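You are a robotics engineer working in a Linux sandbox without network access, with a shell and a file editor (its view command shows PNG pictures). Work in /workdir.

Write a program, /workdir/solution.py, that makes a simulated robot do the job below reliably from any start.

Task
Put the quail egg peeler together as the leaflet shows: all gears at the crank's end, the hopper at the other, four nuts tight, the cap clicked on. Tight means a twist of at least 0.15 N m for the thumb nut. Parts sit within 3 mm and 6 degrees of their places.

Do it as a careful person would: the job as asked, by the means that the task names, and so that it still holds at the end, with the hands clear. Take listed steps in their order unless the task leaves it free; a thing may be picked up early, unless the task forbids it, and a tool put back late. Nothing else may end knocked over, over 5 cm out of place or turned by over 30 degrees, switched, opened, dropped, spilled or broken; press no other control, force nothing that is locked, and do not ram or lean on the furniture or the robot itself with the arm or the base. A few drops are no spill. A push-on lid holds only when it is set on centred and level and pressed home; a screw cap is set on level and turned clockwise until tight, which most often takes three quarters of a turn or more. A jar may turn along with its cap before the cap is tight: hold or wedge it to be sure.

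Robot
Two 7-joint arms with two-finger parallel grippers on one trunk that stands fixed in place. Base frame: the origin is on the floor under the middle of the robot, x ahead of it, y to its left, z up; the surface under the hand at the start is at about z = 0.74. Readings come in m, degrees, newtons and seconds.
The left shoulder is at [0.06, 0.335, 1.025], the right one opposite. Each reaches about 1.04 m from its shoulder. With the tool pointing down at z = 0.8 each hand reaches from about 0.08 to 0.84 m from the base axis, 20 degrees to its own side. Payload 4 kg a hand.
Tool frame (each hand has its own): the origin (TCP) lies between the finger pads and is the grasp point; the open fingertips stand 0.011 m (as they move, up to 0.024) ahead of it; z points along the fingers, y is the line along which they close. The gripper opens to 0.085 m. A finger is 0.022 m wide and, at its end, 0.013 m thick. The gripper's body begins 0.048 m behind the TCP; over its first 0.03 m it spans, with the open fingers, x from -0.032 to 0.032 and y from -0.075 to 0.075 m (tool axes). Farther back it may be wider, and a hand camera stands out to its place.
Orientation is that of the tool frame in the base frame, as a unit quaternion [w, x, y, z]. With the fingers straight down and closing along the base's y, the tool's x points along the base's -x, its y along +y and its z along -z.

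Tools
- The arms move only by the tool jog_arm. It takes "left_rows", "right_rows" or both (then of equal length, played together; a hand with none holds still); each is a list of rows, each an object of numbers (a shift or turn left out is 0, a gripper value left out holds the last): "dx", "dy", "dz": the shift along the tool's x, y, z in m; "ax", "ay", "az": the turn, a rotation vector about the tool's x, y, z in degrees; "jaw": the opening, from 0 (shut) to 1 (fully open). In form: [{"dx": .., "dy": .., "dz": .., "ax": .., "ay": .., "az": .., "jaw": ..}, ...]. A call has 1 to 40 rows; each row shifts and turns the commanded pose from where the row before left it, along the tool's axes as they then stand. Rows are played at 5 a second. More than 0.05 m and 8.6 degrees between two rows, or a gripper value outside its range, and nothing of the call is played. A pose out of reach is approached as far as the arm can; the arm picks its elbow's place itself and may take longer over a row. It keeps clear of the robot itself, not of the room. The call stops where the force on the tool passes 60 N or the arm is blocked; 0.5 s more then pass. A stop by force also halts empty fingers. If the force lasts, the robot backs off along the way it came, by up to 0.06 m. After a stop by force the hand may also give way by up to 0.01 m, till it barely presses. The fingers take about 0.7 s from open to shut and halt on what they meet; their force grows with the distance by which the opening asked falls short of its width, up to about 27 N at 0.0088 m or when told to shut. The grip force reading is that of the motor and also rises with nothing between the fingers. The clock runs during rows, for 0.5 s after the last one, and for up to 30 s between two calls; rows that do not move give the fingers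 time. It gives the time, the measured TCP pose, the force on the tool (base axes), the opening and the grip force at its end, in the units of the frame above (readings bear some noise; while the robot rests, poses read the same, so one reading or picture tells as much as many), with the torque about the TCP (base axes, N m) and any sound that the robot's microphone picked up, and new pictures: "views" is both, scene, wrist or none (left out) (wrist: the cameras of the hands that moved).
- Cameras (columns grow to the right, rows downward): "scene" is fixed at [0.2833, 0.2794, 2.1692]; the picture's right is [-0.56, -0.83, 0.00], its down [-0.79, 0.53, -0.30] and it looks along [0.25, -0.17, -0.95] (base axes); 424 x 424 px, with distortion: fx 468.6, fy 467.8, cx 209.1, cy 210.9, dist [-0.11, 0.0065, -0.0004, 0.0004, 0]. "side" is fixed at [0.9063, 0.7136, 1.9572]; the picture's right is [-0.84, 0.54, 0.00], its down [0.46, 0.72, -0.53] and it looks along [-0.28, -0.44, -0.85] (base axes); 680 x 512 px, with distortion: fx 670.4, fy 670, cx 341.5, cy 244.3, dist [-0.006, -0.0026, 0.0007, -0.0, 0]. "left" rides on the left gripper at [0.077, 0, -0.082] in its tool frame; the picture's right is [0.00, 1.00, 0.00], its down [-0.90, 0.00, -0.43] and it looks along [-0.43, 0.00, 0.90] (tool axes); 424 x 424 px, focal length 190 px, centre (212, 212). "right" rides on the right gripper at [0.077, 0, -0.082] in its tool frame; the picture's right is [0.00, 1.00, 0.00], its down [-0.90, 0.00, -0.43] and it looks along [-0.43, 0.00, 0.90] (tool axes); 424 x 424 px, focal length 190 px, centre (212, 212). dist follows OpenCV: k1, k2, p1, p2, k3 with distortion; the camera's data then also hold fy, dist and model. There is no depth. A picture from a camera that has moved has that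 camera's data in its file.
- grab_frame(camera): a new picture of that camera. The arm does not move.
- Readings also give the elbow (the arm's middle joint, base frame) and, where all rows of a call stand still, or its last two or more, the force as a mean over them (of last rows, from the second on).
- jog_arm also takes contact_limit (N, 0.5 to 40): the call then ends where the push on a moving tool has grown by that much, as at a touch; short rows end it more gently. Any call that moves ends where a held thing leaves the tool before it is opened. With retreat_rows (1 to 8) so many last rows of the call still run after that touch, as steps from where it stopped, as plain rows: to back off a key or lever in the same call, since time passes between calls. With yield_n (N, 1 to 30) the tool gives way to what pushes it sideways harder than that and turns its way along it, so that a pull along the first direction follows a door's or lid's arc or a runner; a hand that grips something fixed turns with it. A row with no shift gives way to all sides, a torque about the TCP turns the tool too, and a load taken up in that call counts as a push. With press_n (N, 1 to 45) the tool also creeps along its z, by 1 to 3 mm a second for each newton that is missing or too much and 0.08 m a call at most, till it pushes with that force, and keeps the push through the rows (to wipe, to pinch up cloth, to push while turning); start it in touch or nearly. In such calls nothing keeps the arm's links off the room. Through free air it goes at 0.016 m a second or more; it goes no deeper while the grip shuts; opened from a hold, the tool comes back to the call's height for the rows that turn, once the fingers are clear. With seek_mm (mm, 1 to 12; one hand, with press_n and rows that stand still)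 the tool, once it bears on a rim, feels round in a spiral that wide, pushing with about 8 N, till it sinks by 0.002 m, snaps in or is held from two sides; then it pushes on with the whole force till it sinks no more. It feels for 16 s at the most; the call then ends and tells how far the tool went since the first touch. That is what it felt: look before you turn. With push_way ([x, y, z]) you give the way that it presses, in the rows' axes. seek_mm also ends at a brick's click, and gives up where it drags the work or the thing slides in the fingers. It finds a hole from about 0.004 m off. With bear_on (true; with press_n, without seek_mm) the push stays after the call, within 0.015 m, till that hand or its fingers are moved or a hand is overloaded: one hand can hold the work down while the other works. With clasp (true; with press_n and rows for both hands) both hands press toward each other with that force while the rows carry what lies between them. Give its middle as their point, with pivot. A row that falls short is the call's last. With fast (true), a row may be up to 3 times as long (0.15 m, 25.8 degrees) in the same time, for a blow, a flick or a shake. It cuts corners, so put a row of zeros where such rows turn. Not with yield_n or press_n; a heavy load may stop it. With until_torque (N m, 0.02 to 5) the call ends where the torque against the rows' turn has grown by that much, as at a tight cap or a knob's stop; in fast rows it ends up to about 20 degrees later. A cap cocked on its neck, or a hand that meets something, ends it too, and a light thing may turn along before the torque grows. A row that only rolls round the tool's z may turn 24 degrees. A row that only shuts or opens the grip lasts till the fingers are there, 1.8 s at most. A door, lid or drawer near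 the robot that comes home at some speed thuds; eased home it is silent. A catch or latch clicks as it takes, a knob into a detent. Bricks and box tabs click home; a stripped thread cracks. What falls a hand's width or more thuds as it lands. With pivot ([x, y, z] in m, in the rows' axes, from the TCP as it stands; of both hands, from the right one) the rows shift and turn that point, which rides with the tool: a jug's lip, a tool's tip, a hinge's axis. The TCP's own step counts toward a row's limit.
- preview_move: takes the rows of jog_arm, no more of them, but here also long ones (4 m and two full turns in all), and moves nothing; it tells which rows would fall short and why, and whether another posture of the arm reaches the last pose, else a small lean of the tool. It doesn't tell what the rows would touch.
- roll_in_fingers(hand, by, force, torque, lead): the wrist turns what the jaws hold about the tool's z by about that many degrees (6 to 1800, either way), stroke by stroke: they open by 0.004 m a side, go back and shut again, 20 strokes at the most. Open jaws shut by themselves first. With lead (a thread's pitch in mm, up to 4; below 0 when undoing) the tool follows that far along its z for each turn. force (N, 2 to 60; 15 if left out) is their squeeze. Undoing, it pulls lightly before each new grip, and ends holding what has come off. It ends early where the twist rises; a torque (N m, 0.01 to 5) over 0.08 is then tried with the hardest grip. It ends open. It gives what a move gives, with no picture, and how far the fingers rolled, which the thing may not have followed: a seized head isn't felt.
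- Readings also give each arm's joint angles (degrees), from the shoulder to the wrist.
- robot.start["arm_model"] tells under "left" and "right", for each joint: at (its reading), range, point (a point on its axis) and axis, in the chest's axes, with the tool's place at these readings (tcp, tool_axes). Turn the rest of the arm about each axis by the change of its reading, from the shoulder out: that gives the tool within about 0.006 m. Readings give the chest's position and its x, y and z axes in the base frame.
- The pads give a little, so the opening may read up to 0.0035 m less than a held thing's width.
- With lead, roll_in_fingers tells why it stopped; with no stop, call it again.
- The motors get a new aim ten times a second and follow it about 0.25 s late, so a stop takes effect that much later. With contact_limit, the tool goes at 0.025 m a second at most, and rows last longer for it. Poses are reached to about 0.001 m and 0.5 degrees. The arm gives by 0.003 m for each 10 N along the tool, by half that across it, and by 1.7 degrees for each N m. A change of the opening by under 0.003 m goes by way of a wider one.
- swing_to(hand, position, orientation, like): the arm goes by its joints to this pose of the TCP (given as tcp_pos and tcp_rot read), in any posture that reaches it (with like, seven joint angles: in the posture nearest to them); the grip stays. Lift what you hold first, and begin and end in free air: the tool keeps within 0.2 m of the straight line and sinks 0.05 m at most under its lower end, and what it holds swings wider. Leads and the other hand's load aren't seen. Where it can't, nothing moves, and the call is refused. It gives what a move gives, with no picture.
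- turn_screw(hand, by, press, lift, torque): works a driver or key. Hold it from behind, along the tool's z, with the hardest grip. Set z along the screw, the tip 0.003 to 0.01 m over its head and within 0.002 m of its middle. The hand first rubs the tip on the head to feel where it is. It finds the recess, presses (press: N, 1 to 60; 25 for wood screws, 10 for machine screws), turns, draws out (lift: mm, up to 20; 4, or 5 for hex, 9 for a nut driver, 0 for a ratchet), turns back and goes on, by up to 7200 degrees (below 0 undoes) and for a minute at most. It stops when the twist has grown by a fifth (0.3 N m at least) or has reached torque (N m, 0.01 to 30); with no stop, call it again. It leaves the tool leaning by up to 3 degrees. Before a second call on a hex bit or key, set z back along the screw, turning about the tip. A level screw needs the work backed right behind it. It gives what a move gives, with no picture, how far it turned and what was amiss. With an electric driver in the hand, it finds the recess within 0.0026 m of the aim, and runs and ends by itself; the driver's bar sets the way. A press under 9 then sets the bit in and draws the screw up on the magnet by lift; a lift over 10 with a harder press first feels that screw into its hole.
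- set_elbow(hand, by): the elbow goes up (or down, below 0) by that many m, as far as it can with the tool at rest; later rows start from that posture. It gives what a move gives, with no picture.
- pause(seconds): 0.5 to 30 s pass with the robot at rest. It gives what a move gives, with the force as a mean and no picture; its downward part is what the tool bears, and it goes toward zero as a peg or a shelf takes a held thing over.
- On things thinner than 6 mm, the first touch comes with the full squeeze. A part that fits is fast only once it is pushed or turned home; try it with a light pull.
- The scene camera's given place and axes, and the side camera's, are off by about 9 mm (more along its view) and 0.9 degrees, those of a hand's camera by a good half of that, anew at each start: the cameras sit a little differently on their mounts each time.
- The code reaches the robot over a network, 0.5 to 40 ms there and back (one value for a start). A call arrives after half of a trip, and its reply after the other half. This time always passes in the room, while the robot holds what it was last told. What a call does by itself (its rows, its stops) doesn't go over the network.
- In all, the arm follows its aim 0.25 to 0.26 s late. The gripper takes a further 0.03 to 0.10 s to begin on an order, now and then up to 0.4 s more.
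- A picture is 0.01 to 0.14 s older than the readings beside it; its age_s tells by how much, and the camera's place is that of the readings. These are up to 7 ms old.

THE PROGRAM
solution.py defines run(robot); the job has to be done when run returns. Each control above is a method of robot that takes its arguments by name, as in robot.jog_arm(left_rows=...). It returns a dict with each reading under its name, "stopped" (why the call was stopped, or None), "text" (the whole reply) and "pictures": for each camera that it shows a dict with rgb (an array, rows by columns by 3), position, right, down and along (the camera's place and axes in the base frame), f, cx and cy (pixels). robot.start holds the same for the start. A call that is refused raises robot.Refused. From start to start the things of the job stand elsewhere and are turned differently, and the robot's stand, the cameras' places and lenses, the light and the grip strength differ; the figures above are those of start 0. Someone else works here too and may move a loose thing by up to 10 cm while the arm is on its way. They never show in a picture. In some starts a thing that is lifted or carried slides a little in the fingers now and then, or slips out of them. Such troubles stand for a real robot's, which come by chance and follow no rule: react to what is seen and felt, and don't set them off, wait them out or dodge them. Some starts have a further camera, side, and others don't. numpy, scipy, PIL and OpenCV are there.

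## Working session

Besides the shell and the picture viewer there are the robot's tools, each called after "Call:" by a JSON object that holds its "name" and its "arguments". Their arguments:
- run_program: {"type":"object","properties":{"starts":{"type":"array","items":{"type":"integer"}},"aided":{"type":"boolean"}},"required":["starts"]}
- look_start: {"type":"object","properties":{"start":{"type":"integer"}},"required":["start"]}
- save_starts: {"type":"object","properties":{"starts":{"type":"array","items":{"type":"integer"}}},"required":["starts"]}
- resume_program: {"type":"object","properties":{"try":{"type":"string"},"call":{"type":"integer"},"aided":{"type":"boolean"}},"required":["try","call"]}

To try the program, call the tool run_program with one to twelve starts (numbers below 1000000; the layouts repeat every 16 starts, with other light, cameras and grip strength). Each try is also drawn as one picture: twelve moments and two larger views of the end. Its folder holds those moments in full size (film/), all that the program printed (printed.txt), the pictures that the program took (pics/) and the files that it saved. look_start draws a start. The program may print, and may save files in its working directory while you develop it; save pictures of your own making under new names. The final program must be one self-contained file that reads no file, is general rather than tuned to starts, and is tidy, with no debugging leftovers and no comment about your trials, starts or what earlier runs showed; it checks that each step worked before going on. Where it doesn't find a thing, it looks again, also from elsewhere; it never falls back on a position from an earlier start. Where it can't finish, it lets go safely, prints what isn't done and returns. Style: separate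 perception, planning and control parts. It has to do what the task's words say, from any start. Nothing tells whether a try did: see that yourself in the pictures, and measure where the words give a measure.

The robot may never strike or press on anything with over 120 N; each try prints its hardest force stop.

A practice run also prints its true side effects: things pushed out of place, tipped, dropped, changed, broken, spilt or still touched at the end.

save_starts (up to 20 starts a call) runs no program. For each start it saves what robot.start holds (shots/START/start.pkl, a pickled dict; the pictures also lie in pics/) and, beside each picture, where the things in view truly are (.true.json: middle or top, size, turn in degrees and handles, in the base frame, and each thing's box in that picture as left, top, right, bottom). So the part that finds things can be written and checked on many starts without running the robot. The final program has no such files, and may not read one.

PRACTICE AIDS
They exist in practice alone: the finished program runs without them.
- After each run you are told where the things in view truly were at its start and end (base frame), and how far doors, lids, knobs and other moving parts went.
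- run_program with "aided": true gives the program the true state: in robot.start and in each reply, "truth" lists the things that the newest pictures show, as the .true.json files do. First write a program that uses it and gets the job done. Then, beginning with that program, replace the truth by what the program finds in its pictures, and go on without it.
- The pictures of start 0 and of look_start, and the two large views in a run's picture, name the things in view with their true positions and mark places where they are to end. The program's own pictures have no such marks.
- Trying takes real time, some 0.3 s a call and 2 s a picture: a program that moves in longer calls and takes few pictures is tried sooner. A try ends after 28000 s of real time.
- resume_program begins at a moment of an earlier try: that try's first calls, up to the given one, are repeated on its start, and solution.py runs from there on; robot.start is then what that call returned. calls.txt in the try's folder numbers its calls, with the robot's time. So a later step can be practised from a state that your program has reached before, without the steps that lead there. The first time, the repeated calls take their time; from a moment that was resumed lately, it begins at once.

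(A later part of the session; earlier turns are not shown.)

```bash
cd /workdir; cat src/d_search.py
```

```text
def colouring(views, body, others=()):
    """The share of the body's visible skin that has its colour; small patches count for more."""
    shares = {}
    for view in views:
        points, colours = view.skin(body, others)
        pixels = view.project(body.place(view.tools)(points))[0]
        for colour in set(colours):
            spots = pixels[None, colours == colour]
            glare = 0.5 * (view.read(view.image, spots)[0].min(1) > 225) * (colour != BRASS)
            shares.setdefault(colour, []).extend(np.maximum(view.read(view.paint(colour, body.held), spots)[0], glare))
    weights = [len(s) ** 0.5 for s in shares.values()]
    unseen = 0.65 if body.kind == 'hood' and tilt_of(body) > 150 else 0.5  # only its ring has a colour
    return (unseen + sum(np.mean(s) * w for s, w in zip(shares.values(), weights))) / (1 + sum(weights))


def likeness(views, body, others=()):
    """How much the pictures look like the body at its place, from 0 to 1."""
    share, count = support(views, body, others)
    few = 0.03 * (len(body.shape.edges) + 2 * len(body.shape.limbs))
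    share /= 0.88 if body.kind in ('worm', 'gear') else 1  # a thread or teeth make the outline wavy
    return share * count / (count + few) * min(0.3 + 0.85 * colouring(views, body, others), 1)


def bleeding(views, body, others=()):
    """The share of the body's silhouette beyond which its colour goes on, as it does on a patch of something else."""
    shares = []
    for view in views:
        trace, (points, colours) = Trace(view, body, others), view.skin(body, others)
        points = points[colours == body.shape.colour]
        if trace.rim.sum() >= 3 and len(points) >= 3:
            pixels, normals = trace.lay()
            inner, outer = (view.read(view.image, spots[None])[0] + 8 for spots in (
                view.project(body.place(view.tools)(points))[0], (pixels + normals * 3.5)[trace.rim]))
            inner, outer = (np.c_[rgb / rgb.sum(1, keepdims=True) / 0.03, np.log(rgb.sum(1)) / 0.45]
                            for rgb in (inner, outer))
            shares.extend(np.exp(-((outer - np.median(inner, 0)) ** 2).sum(1) / 2))
    return np.mean(shares) if shares else 0.0


def merit(views, body, others=()):
    """The likeness of a loose body, lessened where it does not stand out from what is round it."""
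    return likeness(views, body, others) * (1 - np.clip(bleeding(views, body, others) - 0.25, 0, 0.6))


def confirmed(views, body, others):
    """Whether at least two views show the body, each on its own."""
    return sum(likeness([view], body, others) > POSSIBLE for view in views) >= 2


def boss_shows(views, nut, others):
    """The share of a boss's edges that show on the top of a nut that is taken to be upright."""
    twin = Body('nut', nut.pose @ NUT_FLIP, nut.parent)
    (share, count), (twin_share, twin_count) = (support(views, body, others) for body in (nut, twin))
    return (twin_share * twin_count - share * count) / max(twin_count - count, 5)


def settle_side(views, nut, others):
    """Settles, from close views, which side of a nut that lies about level is up."""
    if nut.pose.rot[2, 2] < 0:
        nut.pose = nut.pose @ NUT_FLIP
    if boss_shows(views, nut, others) > 0.33:
        nut.pose = nut.pose @ NUT_FLIP


def refit(views, body, others, slack, wide_slack=None, moves=(), margin=0.05, least=0.0):
    """Fits a body near its pose and, if that is not convincing, more freely and from the other poses to
    which some moves lead; these must be better by a margin and reach a least likeness. Returns its likeness."""
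    before = body.pose
    fit(views, [body], [slack], others)
    best = likeness(views, body, others), body.pose
    if wide_slack and best[0] < 0.8:
        bar = max(best[0] + margin, least)
        for move in [Pose(), *moves]:
            body.pose = before.turned(move.rot, before(body.shape.middle)).shifted(move.pos)
            fit(views, [body], [wide_slack], others, reaches=(8, 5, 3, 2))
            rating = likeness(views, body, others)
            if rating > bar:
                bar, best = rating, (rating, body.pose)
            if rating > 0.82:
                break
    rating, body.pose = best
    return rating


def fit_mount(views, housing):
    """Fits the housing and the mount of the camera that took some views of it, beginning at several
    depths of the mount. Returns how well the worst of the views then agrees."""
    hand, mounts, start = views[0].hand, views[0].mounts, housing.pose
    best = 0.0, start, Pose()
    for depth in (0, -10, 10):
        housing.pose, mounts[hand] = start, at(z=depth)
        for reaches in ((10, 7, 5, 3), (7, 5, 3, 2), (3, 2, 2)):
            fit(views, [housing], [(5, 5, 1, 0.3, 0.3, 2)], reaches=reaches, mount_slack=(5, 5, 8, 0.6, 0.6, 0.4))
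        best = max(best, (min(support([v], housing)[0] for v in views), housing.pose, mounts[hand]), key=by_score)
        if best[0] > 0.78:
            break
    agreement, housing.pose, mounts[hand] = best
    return agreement


def resting(kind, down, ground):
    """The pose of a thing that lies on the ground with one of its own directions pointing down."""
    rot = align(down, -Z)
    return Pose(Z * (ground - (SHAPES[kind].points @ rot[2]).min()), rot)


def tilt_of(body):
    return angle(body.pose.rot[:, 2], Z)


def is_level(body):
    return tilt_of(body) < 1.5


def nearest_rest(body):
    """The rank of the rest that is nearest to how a body lies, and its own direction that then points down."""
    down = -body.pose.rot[2]
    yaws = (heading(down),) if ROUND.get(body.kind) is Z else (0, 180) if body.kind in TWO_WAY else (0,)
    rests = [(rank, turn(Z, yaw) @ rest) for rank, rest in enumerate(RESTS.get(body.kind, [-Z])) for yaw in yaws]
    return min(rests, key=lambda rest: angle(rest[1], down))


def level(views, body, scene):
    """Sets a body to rest, and on its ground if that is near, unless the pictures speak against it."""
    if ROUND.get(body.kind) is X:
        axis = body.pose.rot[:, 0]
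        across = unit(cross(Z, axis))
        body.pose = Pose(body.pose.pos, np.c_[axis, across, cross(axis, across)])
    others, free, middle = scene.bodies(), body.pose, body.centre
    rating, down = likeness(views, body, others), free.rot @ nearest_rest(body)[1]

    def drop_to(height):
        return TABLE + height - body.pose(body.shape.points)[:, 2].min()

    if angle(down, -Z) < (25 if body.kind == 'bar' else 12):
        edge = scene.off_boards(middle)
        astride = abs(edge) < 0.6 * body.shape.radius and np.ptp(np.sign(scene.off_boards(free(body.shape.points))))
        body.pose = free.turned(align(down, -Z), middle)
        grounds = [BOARD + RACK.get(body.kind, 0), BOARD] if edge < 0.01 else []
        drops = [drop_to(height) for height in grounds + ([0] if edge > -0.01 else [])]
        drop = drops[0] if edge < -0.01 and drops[0] > -0.006 else min(drops, key=abs)
        grounded = -0.006 < drop < 0.012
        body.pose = body.pose.shifted(Z * drop * grounded)
        fit(views, [body], [(3, 3, 0.01 if grounded else 2, 0.001, 0.001, 3)], others)
        if likeness(views, body, others) > rating - (0.12 if grounded and not astride else 0.03):
            return
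        body.pose = free
    drop, sight = min(drop_to(0), drop_to(BOARD), key=abs), middle - views[-1].camera.pos
    body.pose = free.shifted(sight * drop / sight[2])
    if abs(drop) > 0.004 or likeness(views, body, others) < rating - 0.04:
        body.pose = free


def spread(items, count):
    """The indices of at most so many items, evenly spaced."""
    return np.linspace(0, len(items) - 1, min(count, len(items))).astype(int)


def edge_scores(trace, shifts, reach):
    """How well a trace lies on the picture's edges, within reach pixels, for each of some shifts of its body."""
    view, chosen = trace.view, spread(trace, 90)
    normals, weight = trace.lay()[1][chosen], trace.weights()[chosen]
    way = np.round(np.arctan2(normals[:, 1], normals[:, 0]) * 8 / math.pi).astype(int) % 8
    points = shifts[:, None] + trace.body.pose(trace.points[chosen])
    column, row = np.moveaxis(np.round(view.project(points)[0]).clip(0, view.size - 1).astype(int), 2, 0)
    return view.ridges(reach)[way, row, column] @ weight / weight.sum() / 255


def chase(views, body, others):
    """Finds a body that has been shifted over the table, and perhaps turned. Returns its likeness."""
    start, shifts, options = body.pose, np.mgrid[-0.12:0.121:0.003, -0.12:0.121:0.003, :1].reshape(3, -1).T, []
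    for yaw in range(-24, 25, 4):
        body.pose = start.turned(turn(Z, yaw))
        traces = [Trace(view, body, others) for view in views]
        scores = sum((edge_scores(trace, shifts, 2) for trace in traces if len(trace)), np.zeros(len(shifts)))
        for _ in range(3):
            options.append((scores.max(), body.pose.shifted(shifts[scores.argmax()])))
            scores[norm(shifts - shifts[scores.argmax()]) < 0.012] = 0
    best = 0.0, start
    for _, body.pose in sorted(options, key=lambda option: -option[0])[:14]:
        fit(views, [body], [(8, 8, 0.3, 0.05, 0.05, 6)], others, reaches=(8, 5, 3, 2))
        best = max(best, (likeness(views, body, others), body.pose), key=by_score)
    rating, body.pose = best
    return rating


def scan(view, kind, rest, allowed, others, block=40, budget=100):
    """Slides and turns a resting thing through a view. Returns scores with their poses."""
    shape, eye = SHAPES[kind], view.camera.pos
    skin = shape.skin[shape.skin[:, 6] == shape.colour]
    rank = norm(skin[:, :3] - skin[:, :3].mean(0)) - 0.05 * skin[:, 3:6] @ rest.rot[2]
    anchor = rest(skin[rank.argmin(), :3])
    size = shape.radius * view.focal / max(eye[2] - anchor[2], 0.05)
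    step, paint = int(np.clip(size / 16, 1.5, 6) + 0.5), view.paint(shape.colour)
    upright = abs(rest.rot[2, 2]) > 0.99
    span = 1 if upright and ROUND.get(kind) is Z else 180 if upright and kind in TWO_WAY else 360
    yaws = np.arange(0, span, np.clip(110 * step / size, 5, 30))

    pixels = np.mgrid[:view.size[0]:step, :view.size[1]:step].reshape(2, -1).T
    pixels = pixels[cv2.dilate(paint, np.ones((3, 3)))[pixels[:, 1], pixels[:, 0]] > 0.6]
    for known in (b for b in others if b.kind in (kind, 'basket', 'plate') and not b.held):
        corners, depths = view.project(known.place()(known.shape.points))
        if depths.min() > 0.02:
            pixels = pixels[beyond(cv2.convexHull(np.float32(corners))[:, 0], pixels) > 3]
    rays = view.rays(pixels)
    spots = eye + rays * (anchor[2] - eye[2]) / np.minimum(rays[:, 2:], -1e-3)
    keep = (rays[:, 2] < -0.45) & allowed(spots)
    keep[keep] = view.sees(spots[keep], [b for b in others if b.kind not in ('board', 'hood')])
    cells, spots = pixels[keep] // block @ [1, 100], spots[keep]
    inner = rest(skin[spread(skin, 20), :3]) - anchor
    ways = np.array([turn(Z, t) @ X for t in range(0, 360, 30)])
    outer = (rest(shape.points) - anchor)[(rest(shape.points) @ ways.T).argmax(0)] + ways * 0.008
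    outer = np.r_[outer, (outer + np.roll(outer, 1, 0)) / 2] * [1, 1, 0]

    def tints(places, probes):
        return view.read(paint, view.project(places[:, None] + probes)[0]).mean(1)

    options = []
    for cell, yaw in itertools.product(np.unique(cells), yaws):
        places, spin = spots[cells == cell], turn(Z, yaw)
        some = places[spread(places, 90)]
        options.append(((tints(some, inner @ spin.T) - 0.5 * tints(some, outer @ spin.T)).max(), places, spin))
    found = []
    for _, places, spin in sorted(options, key=lambda o: -o[0])[:budget]:
        tint = tints(places, inner @ spin.T)
        places, tint = places[tint > 0.45], tint[tint > 0.45]
        if not len(places):
            continue
        middle = places.mean(0)
        trace = Trace(view, Body(kind, Pose(middle - spin @ (anchor - rest.pos), spin @ rest.rot)), ())
        if len(trace) < 8:
            continue
        scores = edge_scores(trace, places - middle, step) * np.sqrt(tint) * trace.share ** 0.3
        found.append((scores.max(), trace.body.pose.shifted(places[scores.argmax()] - middle)))
    return found


def alike(kind, a, b, distance, degrees):
    """Whether two poses of a kind of thing look the same, within some bounds."""
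    middle, axis = SHAPES[kind].middle, ROUND.get(kind)
    if axis is not None:
        turned = angle(a.rot @ axis, b.rot @ axis)
    else:
        turned = min(a.gap(b @ at(yaw=yaw))[1] for yaw in ((0, 180) if kind in TWO_WAY else (0,)))
    return norm(a(middle) - b(middle)) < distance and turned < degrees


def coincides(body, others):
    """Whether the body would share its room with another one."""
    points = body.place()(body.shape.skin[:, :3] - body.shape.skin[:, 3:6] * 2 * MM)
    for other in others:
        if other is not body and other.kind != 'board' and not other.held:
            inside = other.shape.depths(other.place().inv()(points)).min(1) < 0
            twin = other.kind == body.kind and alike(body.kind, body.pose, other.place(), 0.015, 181)
            if inside.mean() > 0.12 or twin:
                return True
    return False


def search(views, kind, allowed, others, count=1, witnesses=(), down=-Z, height=BOARD):
    """The bodies of a kind that the views show where allowed, about a height over the table: best first,
    each with its merit. The witnesses are further views in which they are fitted and judged."""
    slack = (8, 8, 3, 1, 1, 6) if kind == 'housing' else (6, 6, 5, 3, 3, 6) if height <= BOARD else (8, 8, 10, 8, 8, 8)
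    guesses, rest = [], resting(kind, down, TABLE + height)
    for view in views:
        taken = []
        for score, pose in sorted(scan(view, kind, rest, allowed, others), key=by_score, reverse=True):
            if len(taken) < 2 * count + 4 and not any(alike(kind, pose, p, 0.012, 15) for _, p in taken):
                taken.append((score, pose))
        guesses += taken
    rated, views = [], list(views) + list(witnesses)
    for _, pose in sorted(guesses, key=lambda g: -g[0]):
        body, plain = Body(kind, pose), [b for rating, b in rated if rating > PLAIN]
        if len(rated) >= (3 + count if len(plain) >= count else 10 + 5 * count):
            break
        if not (coincides(body, plain) or any(alike(kind, pose, b.pose, 0.008, 8) and r > 0.6 for r, b in rated)):
            fit(views, [body], [slack], others, reaches=(8, 5, 3, 2))
            rated.append((merit(views, body, others), body))
    best = []
    for rating, body in sorted(rated, key=lambda r: -r[0]):
        if not coincides(body, list(others) + [b for _, b in best]):
            best.append((rating, body))
    return best


def find_boards(views, cell=0.004):
    """The two boards: oblongs of their size with wood inside and none around them."""
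    x, y = np.meshgrid(np.arange(0.15, 1.05, cell), np.arange(-0.7, 0.8, cell))
    grid = np.stack([x, y, np.full(x.shape, TABLE + BOARD)], -1)
    wood = np.zeros(x.shape, np.float32)
    for view in views:
        pixels = view.project(grid)[0]
        seen = ((pixels > 0) & (pixels < view.size - 1)).all(2) & (view.rays(pixels)[..., 2] < -0.5)
        wood = np.maximum(wood, view.read(view.paint(WOOD), pixels) * seen)
    u, v = np.mgrid[-60:61, -60:61][::-1] * cell
    scores, yaws = [], range(-90, 90, 2)
    for yaw in yaws:
        local = np.stack([u, v, 0 * u], -1) @ turn(Z, yaw)
        beyond = (np.abs(local) - SHAPES['board'].high)[..., :2].max(2)
        inside, border, around = beyond < 0, (beyond < 0) & (beyond > -0.02), (beyond > 0.002) & (beyond < 0.02)
        kernel = inside / inside.sum() + border / border.sum() - 3 * around / around.sum()
        scores.append(cv2.filter2D(wood, -1, kernel.astype(np.float32), borderType=cv2.BORDER_CONSTANT))
    scores, boards = np.array(scores), []
    while len(boards) < 2 and scores.max() > 0.4:
        k, row, column = np.unravel_index(scores.argmax(), scores.shape)
        boards.append(Body('board', Pose((x[row, column], y[row, column], TABLE), turn(Z, yaws[k]))))
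        scores[:, np.hypot(x - x[row, column], y - y[row, column]) < 0.3] = 0
    return boards


def outline_of(*placed):
    """The convex outline, seen from above, of some shapes with their poses."""
    return cv2.convexHull(np.float32(np.concatenate([pose(shape.points)[:, :2] for shape, pose in placed])))[:, 0]


def beyond(outline, points):
    """How far points lie outside a convex outline (below 0: inside)."""
    normals = unit((np.roll(outline, -1, 0) - outline)[:, ::-1] * [1, -1])
    normals *= np.sign(((outline - outline.mean(0)) * normals).sum(1))[:, None]
    return (np.asarray(points)[..., :2] @ normals.T - (outline * normals).sum(1)).max(-1)


class Scene:
    """What is known of the things on the table."""

    def __init__(self):
        self.housing, self.boards, self.rails, self.parts, self.bench = None, [], None, [], None

    def bodies(self, *without):
        return [b for b in [self.housing] + self.boards + self.parts if b is not None and b not in without]

    def standing(self, *without):
        """All that may be in the way of a hand."""
        return [b for b in self.bodies(*without) + [self.rails] if b is not None and not b.held]

    def loose(self, kind=None):
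        return [b for b in self.parts if b.parent is None and kind in (None, b.kind)]

    def fitted(self, kind):
        return [b for b in self.parts if b.parent is self.housing and b.kind == kind]

    def off_boards(self, points):
        """How far points lie outside the nearer board (below 0: over it)."""
        return np.min([beyond(outline_of((b.shape, b.pose)), points) for b in self.boards], axis=0)

    def mark_bench(self):
        """Outlines the stretch of the table that is sure to be there, since things stand on it."""
        points = [b.pose(b.shape.points) for b in self.boards] + [[b.centre] for b in self.loose()]
        self.bench = cv2.convexHull(np.float32(np.concatenate(points)[:, :2]))[:, 0]

    def mark_rails(self):
        """Puts the rails on the board, and the way round, that suits the shafts or the rails' last place."""
        shafts = self.loose('roller') + self.loose('worm')
        marks = [self.rails.pose(RACK_MIDDLE)] if self.rails else [shaft.pose.pos for shaft in shafts]
        self.rails = Body('rails', min((board.pose @ at(yaw=yaw) for board in self.boards for yaw in (0, 180)),
                                       key=lambda pose: sum(norm(pose(RACK_MIDDLE) - mark) for mark in marks)))

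    def piles(self, height):
        """A test for the places where things reach up to a height over the table, so that a part may lie there."""
        outlines = [outline_of((b.shape, b.place())) for b in self.standing()
                    if b.place()(b.shape.points)[:, 2].max() > TABLE + height - 0.013]
        return lambda points: np.min([beyond(outline, points) for outline in outlines], axis=0) < 0.01

    def behind(self, points):
        """How far points lie behind the boards, where other things stand."""
        return points[..., 0] - max(b.pose(b.shape.points)[:, 0].max() for b in self.boards)

    def near_bench(self, margin):
        """A test for the places on the bench, within a margin before or beside it, or a third as far behind it."""
        return lambda points: (beyond(self.bench, points) < margin) & (self.behind(points) < margin / 3)
```

```bash
cd /workdir; cat src/f_planner.py
```

```text
# How much wider than a part the fingers are as they come, as they come where there is little room, and as they leave.
GRIP_PLAY, TIGHT_PLAY, RELEASE_PLAY = 0.014, 0.007, 0.008
# approach and held are the tool's poses in the part's frame before and after the fingers shut.
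Grip = namedtuple('Grip', 'approach held width cost play', defaults=[GRIP_PLAY])
Plan = namedtuple('Plan', 'cost hand grip goal')


class Step(namedtuple('Step', 'kind seat entry')):
    """A part's place in the housing, and how far above it the part may first meet something."""

    @property
    def hover(self):
        return self.entry + 0.01


TILTS, ALL_ROUND, ALONG_SHAFT = (0, -10, 10, -20, 20, -32, 32), range(0, 360, 15), (4, 32, -26, 56, -52)
CEILING = TABLE + 0.16  # above every part, loose or fitted
NUT_START, NUT_SEAT, NUT_GRIP, NUT_LEAD = 90.0, 84.0, 27.0, 1.0
STUDS = [(STUD_X * sx, STUD_Y * sy) for sx in (1, -1) for sy in (1, -1)]

# The shafts go a little toward the post, so that their gears clear the bar.
STEPS = ([Step('basket', at(0, 0, FLOOR), 0.038)]
         + [Step('plate', at(STUD_X * way, 0, FLOOR, 90), 0.038) for way in (1, -1)]
         + [Step('roller', at(1.3, 27 * way, 58), 0.02) for way in (1, -1)]
         + [Step('worm', at(1.3, 0, 66), 0.018)]
         + [Step('bar', at(STUD_X * way, 0, 76, 90), 0.022) for way in (1, -1)]
         + [Step('nut', at(x, y, NUT_START), 0.008) for x, y in STUDS]
         + [Step('hood', at(0, 0, RIM), 0.036), Step('hopper', at(RING_X, 0, 100.5), 0.016),
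            Step('gear', at(POST_X, 0, POST_FOOT), 0.072), Step('crank', at(POST_X, 0, 108), 0.024),
            Step('cap', at(POST_X, 0, 122), 0.011)])


def grips_at(point, width, depth, closings=(0, 180), cost=0.0, tilts=TILTS, skews=(0,)):
    """Grips from above on a point of a part, with the fingertips depth below it; all in mm.
    They may tilt about the line along which they close, or be skewed across it."""
    point, grips = np.array(point) * MM, []
    for closing, tilt, skew in itertools.product(closings, tilts, skews):
        rot = turn(Z, closing) @ DOWN @ turn(Y, tilt)
        ahead = (depth - 11 * abs(rot[2, 0])) / -rot[2, 2] * MM
        held = Pose(point + rot[:, 2] * (ahead - finger_tip(width * MM)), rot)
        grips.append(Grip(held.turned(turn(rot[:, 0], skew), point), held, width * MM,
                          cost + (tilt / 15) ** 2 + (skew / 3) ** 2))
    return grips


GRIPS = {
    'housing': [g for x in (-50, -25, 0, 25, 50) for way in SIGNS for g in grips_at((x, 56.5 * way, 42), 9, 14)]
    + [g for y in (-25, 0, 25) for g in grips_at((-108, y, 40), 4, 14, (90, 270), 1)],
    'basket': grips_at((0, 0, 22), 10, 14),
    'plate': [g for x in (0, -27, 27) for g in grips_at((x, 0, 53), 12, 10.5, cost=abs(x) / 7,
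                                                         skews=(0, -3, 3, -6, 6, -9, 9, -12, 12))],
    'roller': [g for x in ALONG_SHAFT for depth, cost in ((7.5, 0), (3.5, 6))
               for g in grips_at((x, 0, 0), 20, depth, cost=cost + abs(x - 4) / 3)],
    'worm': [g for x in ALONG_SHAFT for g in grips_at((x, 0, 0), 21.5, 5, cost=abs(x - 4) / 3, tilts=TILTS[:3])],
    'bar': [g for x in (-28, 28, -38, 38) for depth, cost in ((5, 0), (2.5, 6))
            for g in grips_at((x, 0, 4), 18, depth, cost=cost + abs(x) / 20, tilts=TILTS[:5])],
    'nut': grips_at((0, 0, 9), 23.2, 6, ALL_ROUND) + grips_at((0, 0, 11), 23.2, 4.5, ALL_ROUND, 2, TILTS[:5])
    + grips_at((0, 0, 12), 23.2, 2.5, ALL_ROUND, 5, TILTS[:1]),
    'hood': [g for c in ALL_ROUND for g in grips_at((RING_X, 0, 62), 46, 7.5, (c,), 3 * (turn(Z, c)[0, 0]) ** 2)],
    'hopper': grips_at((0, 0, 41.5), 58, 8, ALL_ROUND),
    'gear': grips_at((0, 0, 41), 20, 10, ALL_ROUND),
    'crank': [g for c in (0, -20, 20) for g in grips_at((0, 0, 9), 21.3, 6, (c, c + 180), abs(c) / 15)]
    + grips_at((0, 0, 12), 21.3, 2.3, ALL_ROUND, 8, TILTS[:3]) + grips_at((52, 0, 26), 17.6, 12, ALL_ROUND, 4),
    'cap': grips_at((0, 0, 9), 18, 6, ALL_ROUND) + grips_at((0, 0, 12), 18, 2.5, ALL_ROUND, 5, TILTS[:1]),
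}


def grips_round(point, closing, width, depths=(1, 2.5, 4, 6), length=6):
    """Grips from all sides that close along one line through a point, with the fingertips some depths past it.
    The pads meet the part over a length along its z; all in mm."""
    grips, start = [], unit(cross(closing, X + Y + Z))
    for way, pitch, depth, aside in itertools.product(SIGNS, range(0, 360, 6), depths, (0, -3.5, 3.5, -7, 7)):
        along = turn(closing, pitch) @ start
        rot = np.c_[cross(closing * way, along), closing * way, along]
        held = Pose(np.array(point) * MM, rot) @ at(x=aside, z=depth - finger_tip(width * MM) / MM)
        shallow = max(8 - depth - abs(along[2]) * length / 2, 0)
        grips.append(Grip(held, held, width * MM, (shallow / 2) ** 2 + (aside / 5) ** 2))
    return grips


# The grips by which a toppled part is turned about the line along which they close.
RIGHTING_GRIPS = {
    'nut': grips_round((0, 0, 9), Y, 23.2), 'cap': grips_round((0, 0, 8), Y, 18),
    'hopper': grips_round((0, 0, 41.5), Y, 58, (4, 8)) + grips_round((0, 0, 7), Y, 34.2, (4, 8)),
    'gear': grips_round((0, 0, 41), Y, 20), 'crank': grips_round((52, 0, 26), X, 17.6),
    'plate': grips_round((0, 0, 33), Z, 66, (-2, 1, 3), 0)
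    + [g for way in SIGNS for g in grips_round((38 * way, 0, 40), Y, 12, (10,))],
    'hood': [g for closing in (X, Y) for g in grips_round((RING_X, 0, 63), closing, 46, (2.5, 6))]
    + [g for x in SIGNS for y in SIGNS for g in grips_round((50 * x, 54.4 * y, 16), Y, 3.3, (10,))],
}


def variants(kind, pose):
    """The poses that are the same to a part as a given one."""
    yaws = ALL_ROUND if ROUND.get(kind) is Z else (0, 180) if kind in TWO_WAY else (0,)
    return [pose @ at(yaw=yaw) for yaw in yaws]


def clearance(shape, pose, bodies, limit=0.012):
    """The narrowest gap between a shape and some bodies, up to a limit."""
    gap = limit
    for body in bodies:
        other, there = body.shape, body.place().inv() @ pose
        if (other.near(there(shape.middle), shape.radius + limit)
                and shape.near(there.inv()(other.middle), other.radius + limit)):
            gap = min(gap, other.distance(there(shape.cloud), limit), shape.distance(there.inv()(other.cloud), limit))
    return gap


def lowest(shape, pose):
    return pose(shape.points)[:, 2].min()


def headroom(grip, shape, pose):
    """How far the gripper stays above the ground on which a part stands that it holds."""
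    return lowest(gripper_shape(round(grip.width / MM), camera=True), pose @ grip.held) - lowest(shape, pose)


def lying_grips(part):
    """The grips by which a toppled part can be taken up from where it lies."""
    return [g for g in RIGHTING_GRIPS[part.kind]
            if part.pose.rot[2] @ g.held.rot[:, 2] < -0.45 and headroom(g, part.shape, part.pose) > 0.002]


def turning_grips(part, rest):
    """The grips by which a toppled part can be taken up and let go near a rest. Each is given as
    holding the part after it has fallen into that rest."""
    goal, holds, grips = resting(part.kind, rest, 0), lying_grips(part), []
    for share in (0, 0.5, 1):
        landing = goal @ Pose(rot=turn(cross(-part.pose.rot[2], rest), BASINS[part.kind] * share))
        landing = landing.shifted(-Z * lowest(part.shape, landing))
        for grip in holds:
            drop = max(0.0015 - headroom(grip, part.shape, landing), 0)
            tool = landing.shifted(Z * drop) @ grip.held
            if drop < 0.006 and tool.rot[2, 2] < -0.35:
                cost = grip.cost + 2 * share ** 2 + (drop / 0.002) ** 2
                grips.append(grip._replace(held=goal.inv() @ tool, cost=cost))
    return grips


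def crowding(width, tool, bodies):
    """A cost for how near the gripper comes to the table and to some bodies."""
    shape = gripper_shape(round(width / MM), camera=True)
    gap = min(clearance(shape, tool, bodies, 0.005), lowest(shape, tool) - TABLE) / MM
    return ((5 - gap) / 2.5) ** 2 if gap > 0.7 else math.inf


class Planner:
    """Chooses hands, grips, ways and spots."""

    def __init__(self, scene, reach):
        self.scene, self.reach = scene, reach
        self.failed = []  # the hands and tool poses of grips that have come to nothing

    def _strain(self, hand, pos, rot, hover):
        """The cost of tool poses that are come to from a height above them."""
        strain, camera, wrist = self.reach[hand].strain, pos + rot @ CAMERA.pos, pos - rot[..., 2] * 0.25
        sides = self.scene.bench[:, 1]
        outside = np.maximum(np.abs(wrist[..., 1] - (sides.min() + sides.max()) / 2) - np.ptp(sides) / 2, 0)
        outside += np.maximum(self.scene.behind(wrist), 0)
        return ((strain(pos, rot) + strain(pos + Z * hover, rot)) / 2 + (1 + rot[..., 2, 2]) * 12
                + (np.maximum(self.scene.behind(camera), 0) / 0.015) ** 2
                + (outside / 0.02) ** 2 * np.clip((CEILING + 0.06 - wrist[..., 2]) / 0.05, 0, 1))

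    def _around(self, part):
        """What the fingers must clear at a goal. At the worm's they come to rest on the rollers."""
        rollers = self.scene.fitted('roller') if part.kind == 'worm' else []
        return self.scene.standing(part, *rollers)

    def _room(self, place, grip):
        """A cost for how little room a grip has, and the play with which the fingers can come."""
        for extra, play in ((0, GRIP_PLAY), (10, TIGHT_PLAY)):
            cost = extra + crowding(grip.width + play, place @ grip.approach, self.scene.standing())
            if cost < math.inf:
                break
        return cost, play

    def transfer(self, part, goals, hover, tools, hands, grips=None):
        """The best hand and grip to take a part to one of some goals, or None.
        hands gives a cost for each hand that may be used."""
        grips, place = grips or GRIPS[part.kind], part.place()
        (pick_pos, pick_rot), (held_pos, held_rot) = (
            (np.array([p.pos for p in poses]), np.array([p.rot for p in poses]))
            for poses in ([place @ g.approach for g in grips], [g.held for g in grips]))
        costs = []
        for hand, extra in hands.items():
            first = extra + np.array([g.cost for g in grips]) + self._strain(hand, pick_pos, pick_rot, 0.008)
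            for tool in (tool for other, tool in self.failed if other == hand):
                same = (pick_rot * tool.rot).sum((1, 2)) > 2.9
                first += (norm(pick_pos - tool.pos) < 0.02) * (1 + 3 * same)
            rolls_there = self.reach[hand].posture(pick_pos, pick_rot)[2]
            first += np.abs(rolls_there - self.reach[hand].posture(tools[hand].pos, tools[hand].rot)[2]) / 100
            for goal in goals:
                pos, rot = goal(held_pos), goal.rot @ held_rot
                costs.append(first + self._strain(hand, pos, rot, hover)
                             + np.abs(self.reach[hand].posture(pos, rot)[2] - rolls_there) / 200)
        costs = np.reshape(costs, (len(hands), len(goals), len(grips)))
        at_pick = functools.lru_cache(None)(lambda k: self._room(place, grips[k]))
        best, budget = Plan(math.inf, None, None, None), 200
        for h, j, k in zip(*np.unravel_index(np.argsort(costs, axis=None), costs.shape)):
            if costs[h, j, k] >= best.cost or budget <= (0 if best.hand else -400):
                break
            cost, play = at_pick(k)
            cost += costs[h, j, k]
            if cost < best.cost:
                budget -= 1
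                cost += crowding(grips[k].width + RELEASE_PLAY, goals[j] @ grips[k].held, self._around(part))
                if cost < best.cost:
                    best = Plan(cost, list(hands)[h], grips[k]._replace(play=play), goals[j])
        return best if best.hand else None

    def delivery(self, part, width, goals, hover, tool):
        """The best of some goals for a part as it lies in the hand, or None."""
        hand, best = part.parent, (math.inf, None)
        posture = self.reach[hand].posture
        for goal in goals:
            there = goal @ part.pose.inv()
            cost = self._strain(hand, there.pos, there.rot, hover)
            cost += abs(posture(there.pos, there.rot)[2] - posture(tool.pos, tool.rot)[2]) / 60
            if cost < best[0]:
                cost += crowding(width + RELEASE_PLAY, there, self._around(part))
                best = min(best, (cost, goal), key=by_score)
        return best[1]

    def assignment(self, kind, goal_sets, hover, tools, hands):
        """The part and the plan for the first of some places, such that the others can be served too."""
        parts = self.scene.loose(kind)
        plans = [[self.transfer(part, goals, hover, tools, hands) for part in parts]
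                 for goals in goal_sets[:len(parts)]]
        order = min(itertools.permutations(range(len(parts)), len(plans)), key=lambda order: sum(
            plans[k][j].cost if plans[k][j] else 100 if k else 1000 for k, j in enumerate(order)))
        return parts[order[0]], plans[0][order[0]]

    def driver(self, point, hands):
        """The hand that can best point down at a place."""
        def cost(hand):
            tool = self.reach[hand].leaned(self.reach[hand].pose(point, -Z, 0), longest=0.728)
            return hands[hand] + float(self._strain(hand, tool.pos, tool.rot, 0)) + 3 * angle(tool.rot[:, 2], -Z)

        return min(hands, key=cost)

    def viewpoint(self, hand, target, distance, roll, pitch=0):
        """A tool pose, clear of everything, that shows a target in the free part of the picture."""
        reach = self.reach[hand]
        pose = reach.pose(target + Z * 0.2, -Z, roll) @ Pose(rot=turn(Y, -pitch))
        for _ in range(6):
            ray = pose.rot @ CAMERA.rot @ unit([0, -0.3, 1])
            pose = Pose(target - ray * distance - pose.rot @ CAMERA.pos, pose.rot)
            pose = reach.leaned(pose.shifted(Z * max(CEILING - lowest(gripper_shape(85, camera=True), pose), 0)))
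        return pose

    def route(self, hand, start, roll, goal, width, load=None):
        """A way to a goal, in three legs: up, across at a safe height, and down."""
        reach, bodies = self.reach[hand], self.scene.standing()
        shapes = [(gripper_shape(round(width / MM), camera=True), Pose())] + ([(load.shape, load.pose)] if load else [])
        floor = CEILING - 0.005 if norm((goal.pos - start.pos)[:2]) > 0.05 else TABLE + 0.02
        for height in np.arange(0.8, 1.1, 0.012):
            first, last = (reach.leaned(p.shifted(Z * (height - p.pos[2]))) if p.pos[2] < height else p
                           for p in (start, goal))
            across = reach.sweep(first, roll, last)
            checks = [a.toward(b, share) for a, b in zip([first] + across, across) for share in (0, 0.5)] + [last]
            if (all(lowest(s, p @ offset) > floor for p in checks for s, offset in shapes)
                    and all(clearance(s, p @ offset, bodies) >= 0.012 for p in checks for s, offset in shapes)):
                break
        return [first] * (first is not start), across, [goal] * (last is not goal)

    def spots(self, part, near, down=-Z):
        """For each free and level place, those near a point first, the poses in which a part can be put down there."""
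        scene, shape, rest = self.scene, part.shape, resting(part.kind, down, TABLE)
        rest = rest.shifted(-rest(shape.middle) * [1, 1, 0])
        others = [b for b in scene.standing(part) if b.kind != 'board']
        outlines = [outline_of((b.shape, b.pose)) for b in scene.boards]

        def placed(pose):
            points = pose(shape.cloud)
            gaps = [beyond(outline, points) for outline in outlines]
            on_board = any(gap.max() < -0.008 for gap in gaps)
            if beyond(scene.bench, points).max() < -0.008 and (on_board or all(gap.min() > 0.022 for gap in gaps)):
                pose = pose.shifted(Z * BOARD * on_board)
                if clearance(shape, pose, others, 0.035) >= 0.035:
                    return pose
            return None

        grid = np.mgrid[0.3:0.8:0.03, -0.45:0.55:0.03, :1].reshape(3, -1).T
        grid = grid[np.min([r.posture(grid + Z * (TABLE + 0.06), DOWN)[0] for r in self.reach.values()], axis=0) < 0.69]
        for spot in grid[np.argsort(norm((grid - near)[:, :2]))]:
            if any(placed(Pose(spot, turn(Z, yaw)) @ rest) for yaw in (0, 90)):
                yield list(filter(None, (placed(Pose(spot, turn(Z, yaw)) @ rest) for yaw in ALL_ROUND)))

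    def relay(self, part, near, tools, hands, way_on):
        """A plan to put a part down as it lies, such that there is then a way on for it, or None."""
        rank, down = nearest_rest(part)
        grips = lying_grips(part) if rank else GRIPS[part.kind]
        for k, stops in enumerate(itertools.islice(self.spots(part, near, down), 0, 40 * bool(grips), 2)):
            stops = stops[7 * k % len(stops):][:3] if rank else stops
            plan = self.transfer(part, stops, 0.02, tools, hands, grips)
            if plan:
                before, part.pose = part.pose, plan.goal
                onward, part.pose = way_on(part, dict.fromkeys(self.reach, 0)), before
                if onward:
                    return plan
        return None

    def righting(self, part, tools, hands):
        """A plan to turn a toppled part so far that it falls into a rest nearer to upright, or None.
        The part's pose is changed for an equal one that suits the grip."""
        rank, down = nearest_rest(part)
        start, yaws = part.pose, (0, 180) if part.kind in TWO_WAY else (0,)
        if ROUND.get(part.kind) is Z:
            yaws = range(0, 180, 30) if tilt_of(part) > 170 else [heading(down)]
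        for rest, yaw in itertools.product(RESTS[part.kind][:max(rank, 1)], yaws):
            part.pose = start @ at(yaw=yaw)
            grips = turning_grips(part, rest)
            spots = itertools.islice(self.spots(part, part.pose.pos, rest), 0, 60 * bool(grips), 4)
            plans = list(filter(None, (self.transfer(part, stops, 0.02, tools, hands, grips) for stops in spots)))
            if plans:
                cost, hand, grip, goal = min(plans, key=by_score)
                return Plan(cost, hand, grip._replace(held=grip.approach), goal @ grip.held @ grip.approach.inv())
        return None

    def detour(self, part, goals, hover, tools, hands):
        """A plan that brings a part a step nearer to being taken to one of some goals, or None."""
        def way_on(part, hands):
            if nearest_rest(part)[0]:
                return self.righting(part, tools, hands)
            return self.transfer(part, goals, hover, tools, hands)

        start = part.pose
        plan = self.righting(part, tools, hands) if part.kind in RESTS and tilt_of(part) > 10 else None
        plan = plan or self.relay(part, (start.pos + goals[0].pos) / 2, tools, hands, way_on)
        if not plan:
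            part.pose = start
        return plan

    def burden(self, shifts):
        """How hard the rest of the job is to reach with the housing slid by each of some shifts."""
        def excess(points, easy, scale):
            stretches = np.array([reach.posture(points, DOWN)[0] for reach in self.reach.values()])
            return (np.maximum(stretches - easy, 0) / scale) ** 2

        housing = self.scene.housing.pose
        cost = sum(excess(housing(at(x, y, NUT_START + NUT_GRIP).pos) + shifts, 0.675, 0.015).min(0) for x, y in STUDS)
        for step in STEPS:
            grip = GRIPS[step.kind][0].held.pos
            picks = sum(excess(b.pose([grip]), 0.69, 0.03) for b in self.scene.loose(step.kind)[:1])
            cost += (excess(housing(step.seat(grip) + Z * step.hover) + shifts, 0.69, 0.03) + picks).min(0)
        return cost

    def housing_spot(self):
        """Where to slide the housing to bring its places within reach, or None if it may stay."""
        housing, scene = self.scene.housing, self.scene
        shifts = np.mgrid[-0.2:0.06:0.008, -0.12:0.121:0.008, :1].reshape(3, -1).T
        costs = self.burden(shifts) + norm(shifts) / 0.06 + 3
        bench, best = scene.bench, (self.burden(np.zeros((1, 3)))[0], None)
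        feet = np.array([at(x, y).pos for x, y in STUDS])
        limits = [(b, min(0.012, clearance(housing.shape, housing.pose, [b]) - 0.001)) for b in scene.bodies(housing)]
        for k in np.argsort(costs):
            goal = housing.pose.shifted(shifts[k])
            if costs[k] >= best[0]:
                break
            if beyond(bench, goal(feet)).max() > -0.004:
                continue
            way = [housing.pose.toward(goal, t) for t in np.linspace(1, 0, 10)[:-1]]
            if all(clearance(housing.shape, p, [b]) >= limit for p in way for b, limit in limits):
                cost = costs[k] + ((0.04 - clearance(housing.shape, goal, scene.loose(), 0.04)) / 0.012) ** 2
                best = min(best, (cost, goal), key=by_score)
        return best[1]

    def pull(self, goal, tools, hands):
        """A plan to slide the housing, held near the line along which its middle goes."""
        housing = self.scene.housing
        way = unit(housing.pose.rot.T @ (goal.pos - housing.pose.pos))
        grips = [g._replace(cost=g.cost + (cross(g.held.pos - X * 0.008, way)[2] / 0.015) ** 2)
                 for g in GRIPS['housing']]
        return self.transfer(housing, [goal], 0, tools, hands, grips)
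```

```bash
cd /workdir; sed -n 268,315p src/h_job.py; cat src/g_control.py
```

```text
            if k in nuts[1::2]:
                tasks += [('tightening a nut', self.tighten, (j,)) for j in (k, k - 1, k)]
        return tasks + [('checking the peeler', self.review, ())]

    def run(self):
        tasks = self.tasks()
        for index, (name, method, arguments) in enumerate(tasks):
            if not self.persist(name, method, arguments):
                print('Not done:', ', '.join(dict.fromkeys(task[0] for task in tasks[index:])))
                break
        else:
            print('Not seen in place: ' + ', '.join(self.doubts) if self.doubts else 'The peeler is put together.')
        self.finish()

    def persist(self, name, method, arguments):
        for _ in range(TRIES):
            try:
                method(*arguments)
                return True
            except MISHAPS as setback:
                print(f'While {name}: {setback}.')
                self.recover()
        return False

    def recover(self):
        """Brings the scene and the hand into a state from which a task can begin anew."""
        mover, part = self.mover, self.mover.load
        if mover.emptied:
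            mover.load = None
            self.forget(part, mover.tool.pos)

    def forget(self, part, near):
        self.scene.parts.remove(part)
        self.lost = part.kind, near

    def finish(self):
        """Puts down what is still held and takes the hands away."""
        for action in (self.put_down, self.mover.park):
            try:
                action()
            except MISHAPS as setback:
                print(f'While clearing the hands: {setback}.')

    def begin(self):
        self.mover.hand = 'right'
        self.mover.use('left')
        self.observer.survey()



# =============================================================================
# Control
# =============================================================================

HANDS = ('left', 'right')
OPEN = 0.085
STILL = {'dx': 0.0}
MIRROR = {'left': np.ones(7), 'right': np.array([-1, 1, -1, 1, -1, 1, -1])}
STROKE, NUT_OPEN, NUT_PINCH, NUT_TORQUE = 280, 0.033, 0.019, 0.25


def steps(start, poses, length=0.048, degrees=8.4):
    """The rows that lead through some poses."""
    rows = []
    for goal in poses:
        distance, turned = start.gap(goal)
        count, before = max(1, math.ceil(distance / length), math.ceil(turned / degrees)), start
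        for k in range(1, count + 1):
            pose = start.toward(goal, k / count)
            change = before.inv() @ pose
            rows.append(dict(zip(('dx', 'dy', 'dz', 'ax', 'ay', 'az'), map(float, [*change.pos, *rotvec(change.rot)]))))
            before = pose
        start = goal
    return rows


def jaw(width):
    return {'jaw': float(np.clip(width / OPEN, 0, 1))}


def rolls(degrees, step=24.0):
    count = max(1, math.ceil(abs(degrees) / step))
    return [{'az': float(degrees) / count}] * count


class Setback(Exception):
    """A step has gone wrong, and may be tried again."""


class Rig:
    """The robot with its latest readings."""

    def __init__(self, robot):
        self.robot, self.state, self.heard = robot, robot.start, ''
        chest = Pose(self.state['chest position'], np.transpose(self.state['chest axes']))
        self.reach = {hand: Reach(self.state['arm_model'][hand], chest) for hand in HANDS}
        self.mounts = {hand: Pose() for hand in HANDS}

    @property
    def clicked(self):
        return 'snap' in self.heard or 'click' in self.heard

    def tool(self, hand):
        return Pose(self.state[hand + '_tcp_pos'],
                    Rotation.from_quat(np.roll(self.state[hand + '_tcp_rot'], -1)).as_matrix())

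    def tools(self):
        return {hand: self.tool(hand) for hand in HANDS}

    def width(self, hand):
        return max(self.state[hand + '_width'], 0.0)

    def joints(self, hand):
        """The joint angles, mirrored for the right arm where its joints turn the other way."""
        return np.array(self.state[hand + '_joint angles']) * MIRROR[hand]

    def look(self, hand):
        picture = self.robot.grab_frame(camera=hand)['pictures'][hand]
        return View(picture, hand, self.tools(), {h: self.width(h) for h in HANDS}, self.mounts)

    def order(self, control, **arguments):
        """Calls one of the robot's controls. Returns why it stopped, if it did."""
        try:
            self.state = getattr(self.robot, control)(**arguments)
        except self.robot.Refused as refusal:
            raise Setback(f'{control} was refused: {refusal}') from refusal
        self.heard += str(self.state.get('heard', ''))
        return self.state['stopped']


class Mover:
    """Moves one hand at a time while the other one is parked."""

    def __init__(self, rig, planner):
        self.rig, self.planner, self.hand = rig, planner, HANDS[0]
        self.load, self.load_width, self.hold = None, 0.0, None

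    @property
    def tool(self):
        return self.rig.tool(self.hand)

    @property
    def reach(self):
        return self.rig.reach[self.hand]

    @property
    def width(self):
        return self.rig.width(self.hand)

    @property
    def emptied(self):
        """Whether the fingers have closed on where their load was."""
        return bool(self.load) and self.width < max(self.load_width - 0.006, 0.001)

    def costs(self):
        """What it costs to use each hand next."""
        return {hand: 0.0 if hand == self.hand else 2.0 for hand in HANDS}

    def play(self, rows, **options):
        """Plays rows and makes sure that the load is still held. Returns why they stopped, if they did."""
        stop = None
        for first in range(0, len(rows), 40):
            stop = self.rig.order('jog_arm', **{self.hand + '_rows': rows[first:first + 40]}, **options)
            if self.load and 'left the tool' in (stop or ''):
                self.rig.order('jog_arm', **{self.hand + '_rows': [jaw(0)]})
            if self.emptied:
                raise Setback(f'the {self.load.kind} has left the fingers')
            if stop:
                break
        return stop

    def move(self, *poses, length=0.048, **options):
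        return self.play(steps(self.tool, poses, length) + [STILL], **options)

    def grip(self, width):
        self.play([jaw(width)])

    def settle(self, goal, distance):
        """Trims the hand's pose. Tells whether it is at the goal."""
        for _ in range(2):
            off, turned = self.tool.gap(goal)
            if (off < distance and turned < 1) or off > 0.02 or turned > 10:
                break
            self.move(goal)
        off, turned = self.tool.gap(goal)
        return off < distance + 0.003 and turned < 2

    def unwind(self, goal):
        """Swings the arm by its joints into its usual posture, well above the table."""
        self.move(self.reach.leaned(self.tool.shifted(Z * max(CEILING + 0.13 - self.tool.pos[2], 0))))
        goal = self.reach.leaned(goal.shifted(Z * max(CEILING + 0.13 - goal.pos[2], 0)))
        like = np.array([0, 30, 0, 85, 0, 75, self.reach.posture(goal.pos, goal.rot)[2]]) * MIRROR[self.hand]
        like[0] = heading(goal.pos - self.reach.shoulder)
        self.rig.order('swing_to', hand=self.hand, position=goal.pos.tolist(), like=like.tolist(),
                       orientation=np.roll(Rotation.from_matrix(goal.rot).as_quat(), 1).tolist())

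    def travel(self, goal, width=None):
        """Goes to a pose by a free way, and sets the fingers' opening on the way."""
        for attempt in range(3):
            if attempt == 2 or self.rig.joints(self.hand)[1] < 0:
                self.unwind(goal)
            up, across, down = self.planner.route(self.hand, self.tool, self.rig.joints(self.hand)[6], goal,
                                                  max(self.width, width or 0), self.load)
            middle = steps(up[-1] if up else self.tool, across)
            middle[0].update(jaw(width) if width else {})
            legs = [steps(self.tool, up, 0.035), middle, steps(across[-1], down, 0.025)]
            stop = self.play([row for leg in legs if leg for row in leg + [STILL]] + [STILL])
            if stop:
                raise Setback(f'the arm was stopped on its way ({stop})')
            if self.settle(goal, 0.006):
                return
        raise Setback('the arm does not reach its goal')

    def park(self):
        side = 1 if self.hand == 'left' else -1
        roll = math.copysign(60, self.rig.joints(self.hand)[6])
        self.travel(self.reach.pose(np.array([0.34, 0.53 * side, CEILING + 0.13]), -Z, roll))

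    def use(self, hand):
        if hand != self.hand:
            self.park()
            self.hand = hand

    def feel(self, goal, force, length=0.004):
        """Goes gently toward a pose. Tells whether something was felt on the way."""
        return bool(self.move(goal, length=length, contact_limit=force))

    def seek(self):
        """Presses the load down and feels round for the opening on whose rim it stands."""
        self.play([STILL] * 2, press_n=8, seek_mm=3, push_way=(-self.tool.rot[2]).tolist())

    def click(self):
        """Presses the load down, harder and harder. Tells whether it was heard to take."""
        depth = 0.0
        while depth < 0.011 and not self.rig.clicked:
            self.move(self.tool.shifted(-Z * 0.003), length=0.001)
            depth += 0.003
        self.move(self.tool.shifted(Z * (depth - 0.002)), length=0.002)
        return self.rig.clicked

    def release(self, play=RELEASE_PLAY):
        """Lets go, and backs off to where the camera sees what was held."""
        width, self.load = self.width + play, None
        self.grip(width)
        self.back_off()

    def back_off(self):
        clear = self.tool.shifted(Z * 0.03)
        back = self.reach.leaned(clear @ at(z=-40))
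        self.play(steps(self.tool, [clear], 0.015) + steps(clear, [back], 0.025) + [STILL] * 2)

    def over(self, nut):
        """The pose, as upright as the arm's reach allows, from which the fingers turn a nut at a place."""
        upright = Pose(nut + Z * NUT_GRIP * MM, align(self.tool.rot[:, 2], -Z) @ self.tool.rot)
        return self.reach.leaned(upright, nut + Z * 0.009, longest=0.729)

    def stroke(self, nut, degrees):
        """Takes a nut from above, so lightly that the fingers slip when it bears, and turns it."""
        back = -math.copysign(STROKE / 2 + 10, degrees) - self.rig.joints(self.hand)[6]
        rows = steps(self.tool, [self.over(nut)]) + rolls(back) + [STILL, jaw(NUT_PINCH)]
        self.play(rows + rolls(degrees) + [STILL, jaw(NUT_OPEN)])

    def tighten(self, nut):
        """Rolls a nut in the fingers. Tells whether the twist has risen to the torque asked for."""
        back = -60 - self.rig.joints(self.hand)[6]
        self.play(steps(self.tool, [self.over(nut)]) + rolls(back) + [STILL])
        stop = self.rig.order('roll_in_fingers', hand=self.hand, by=360, force=30, torque=NUT_TORQUE, lead=NUT_LEAD)
        return 'torque asked' in (stop or '')
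```

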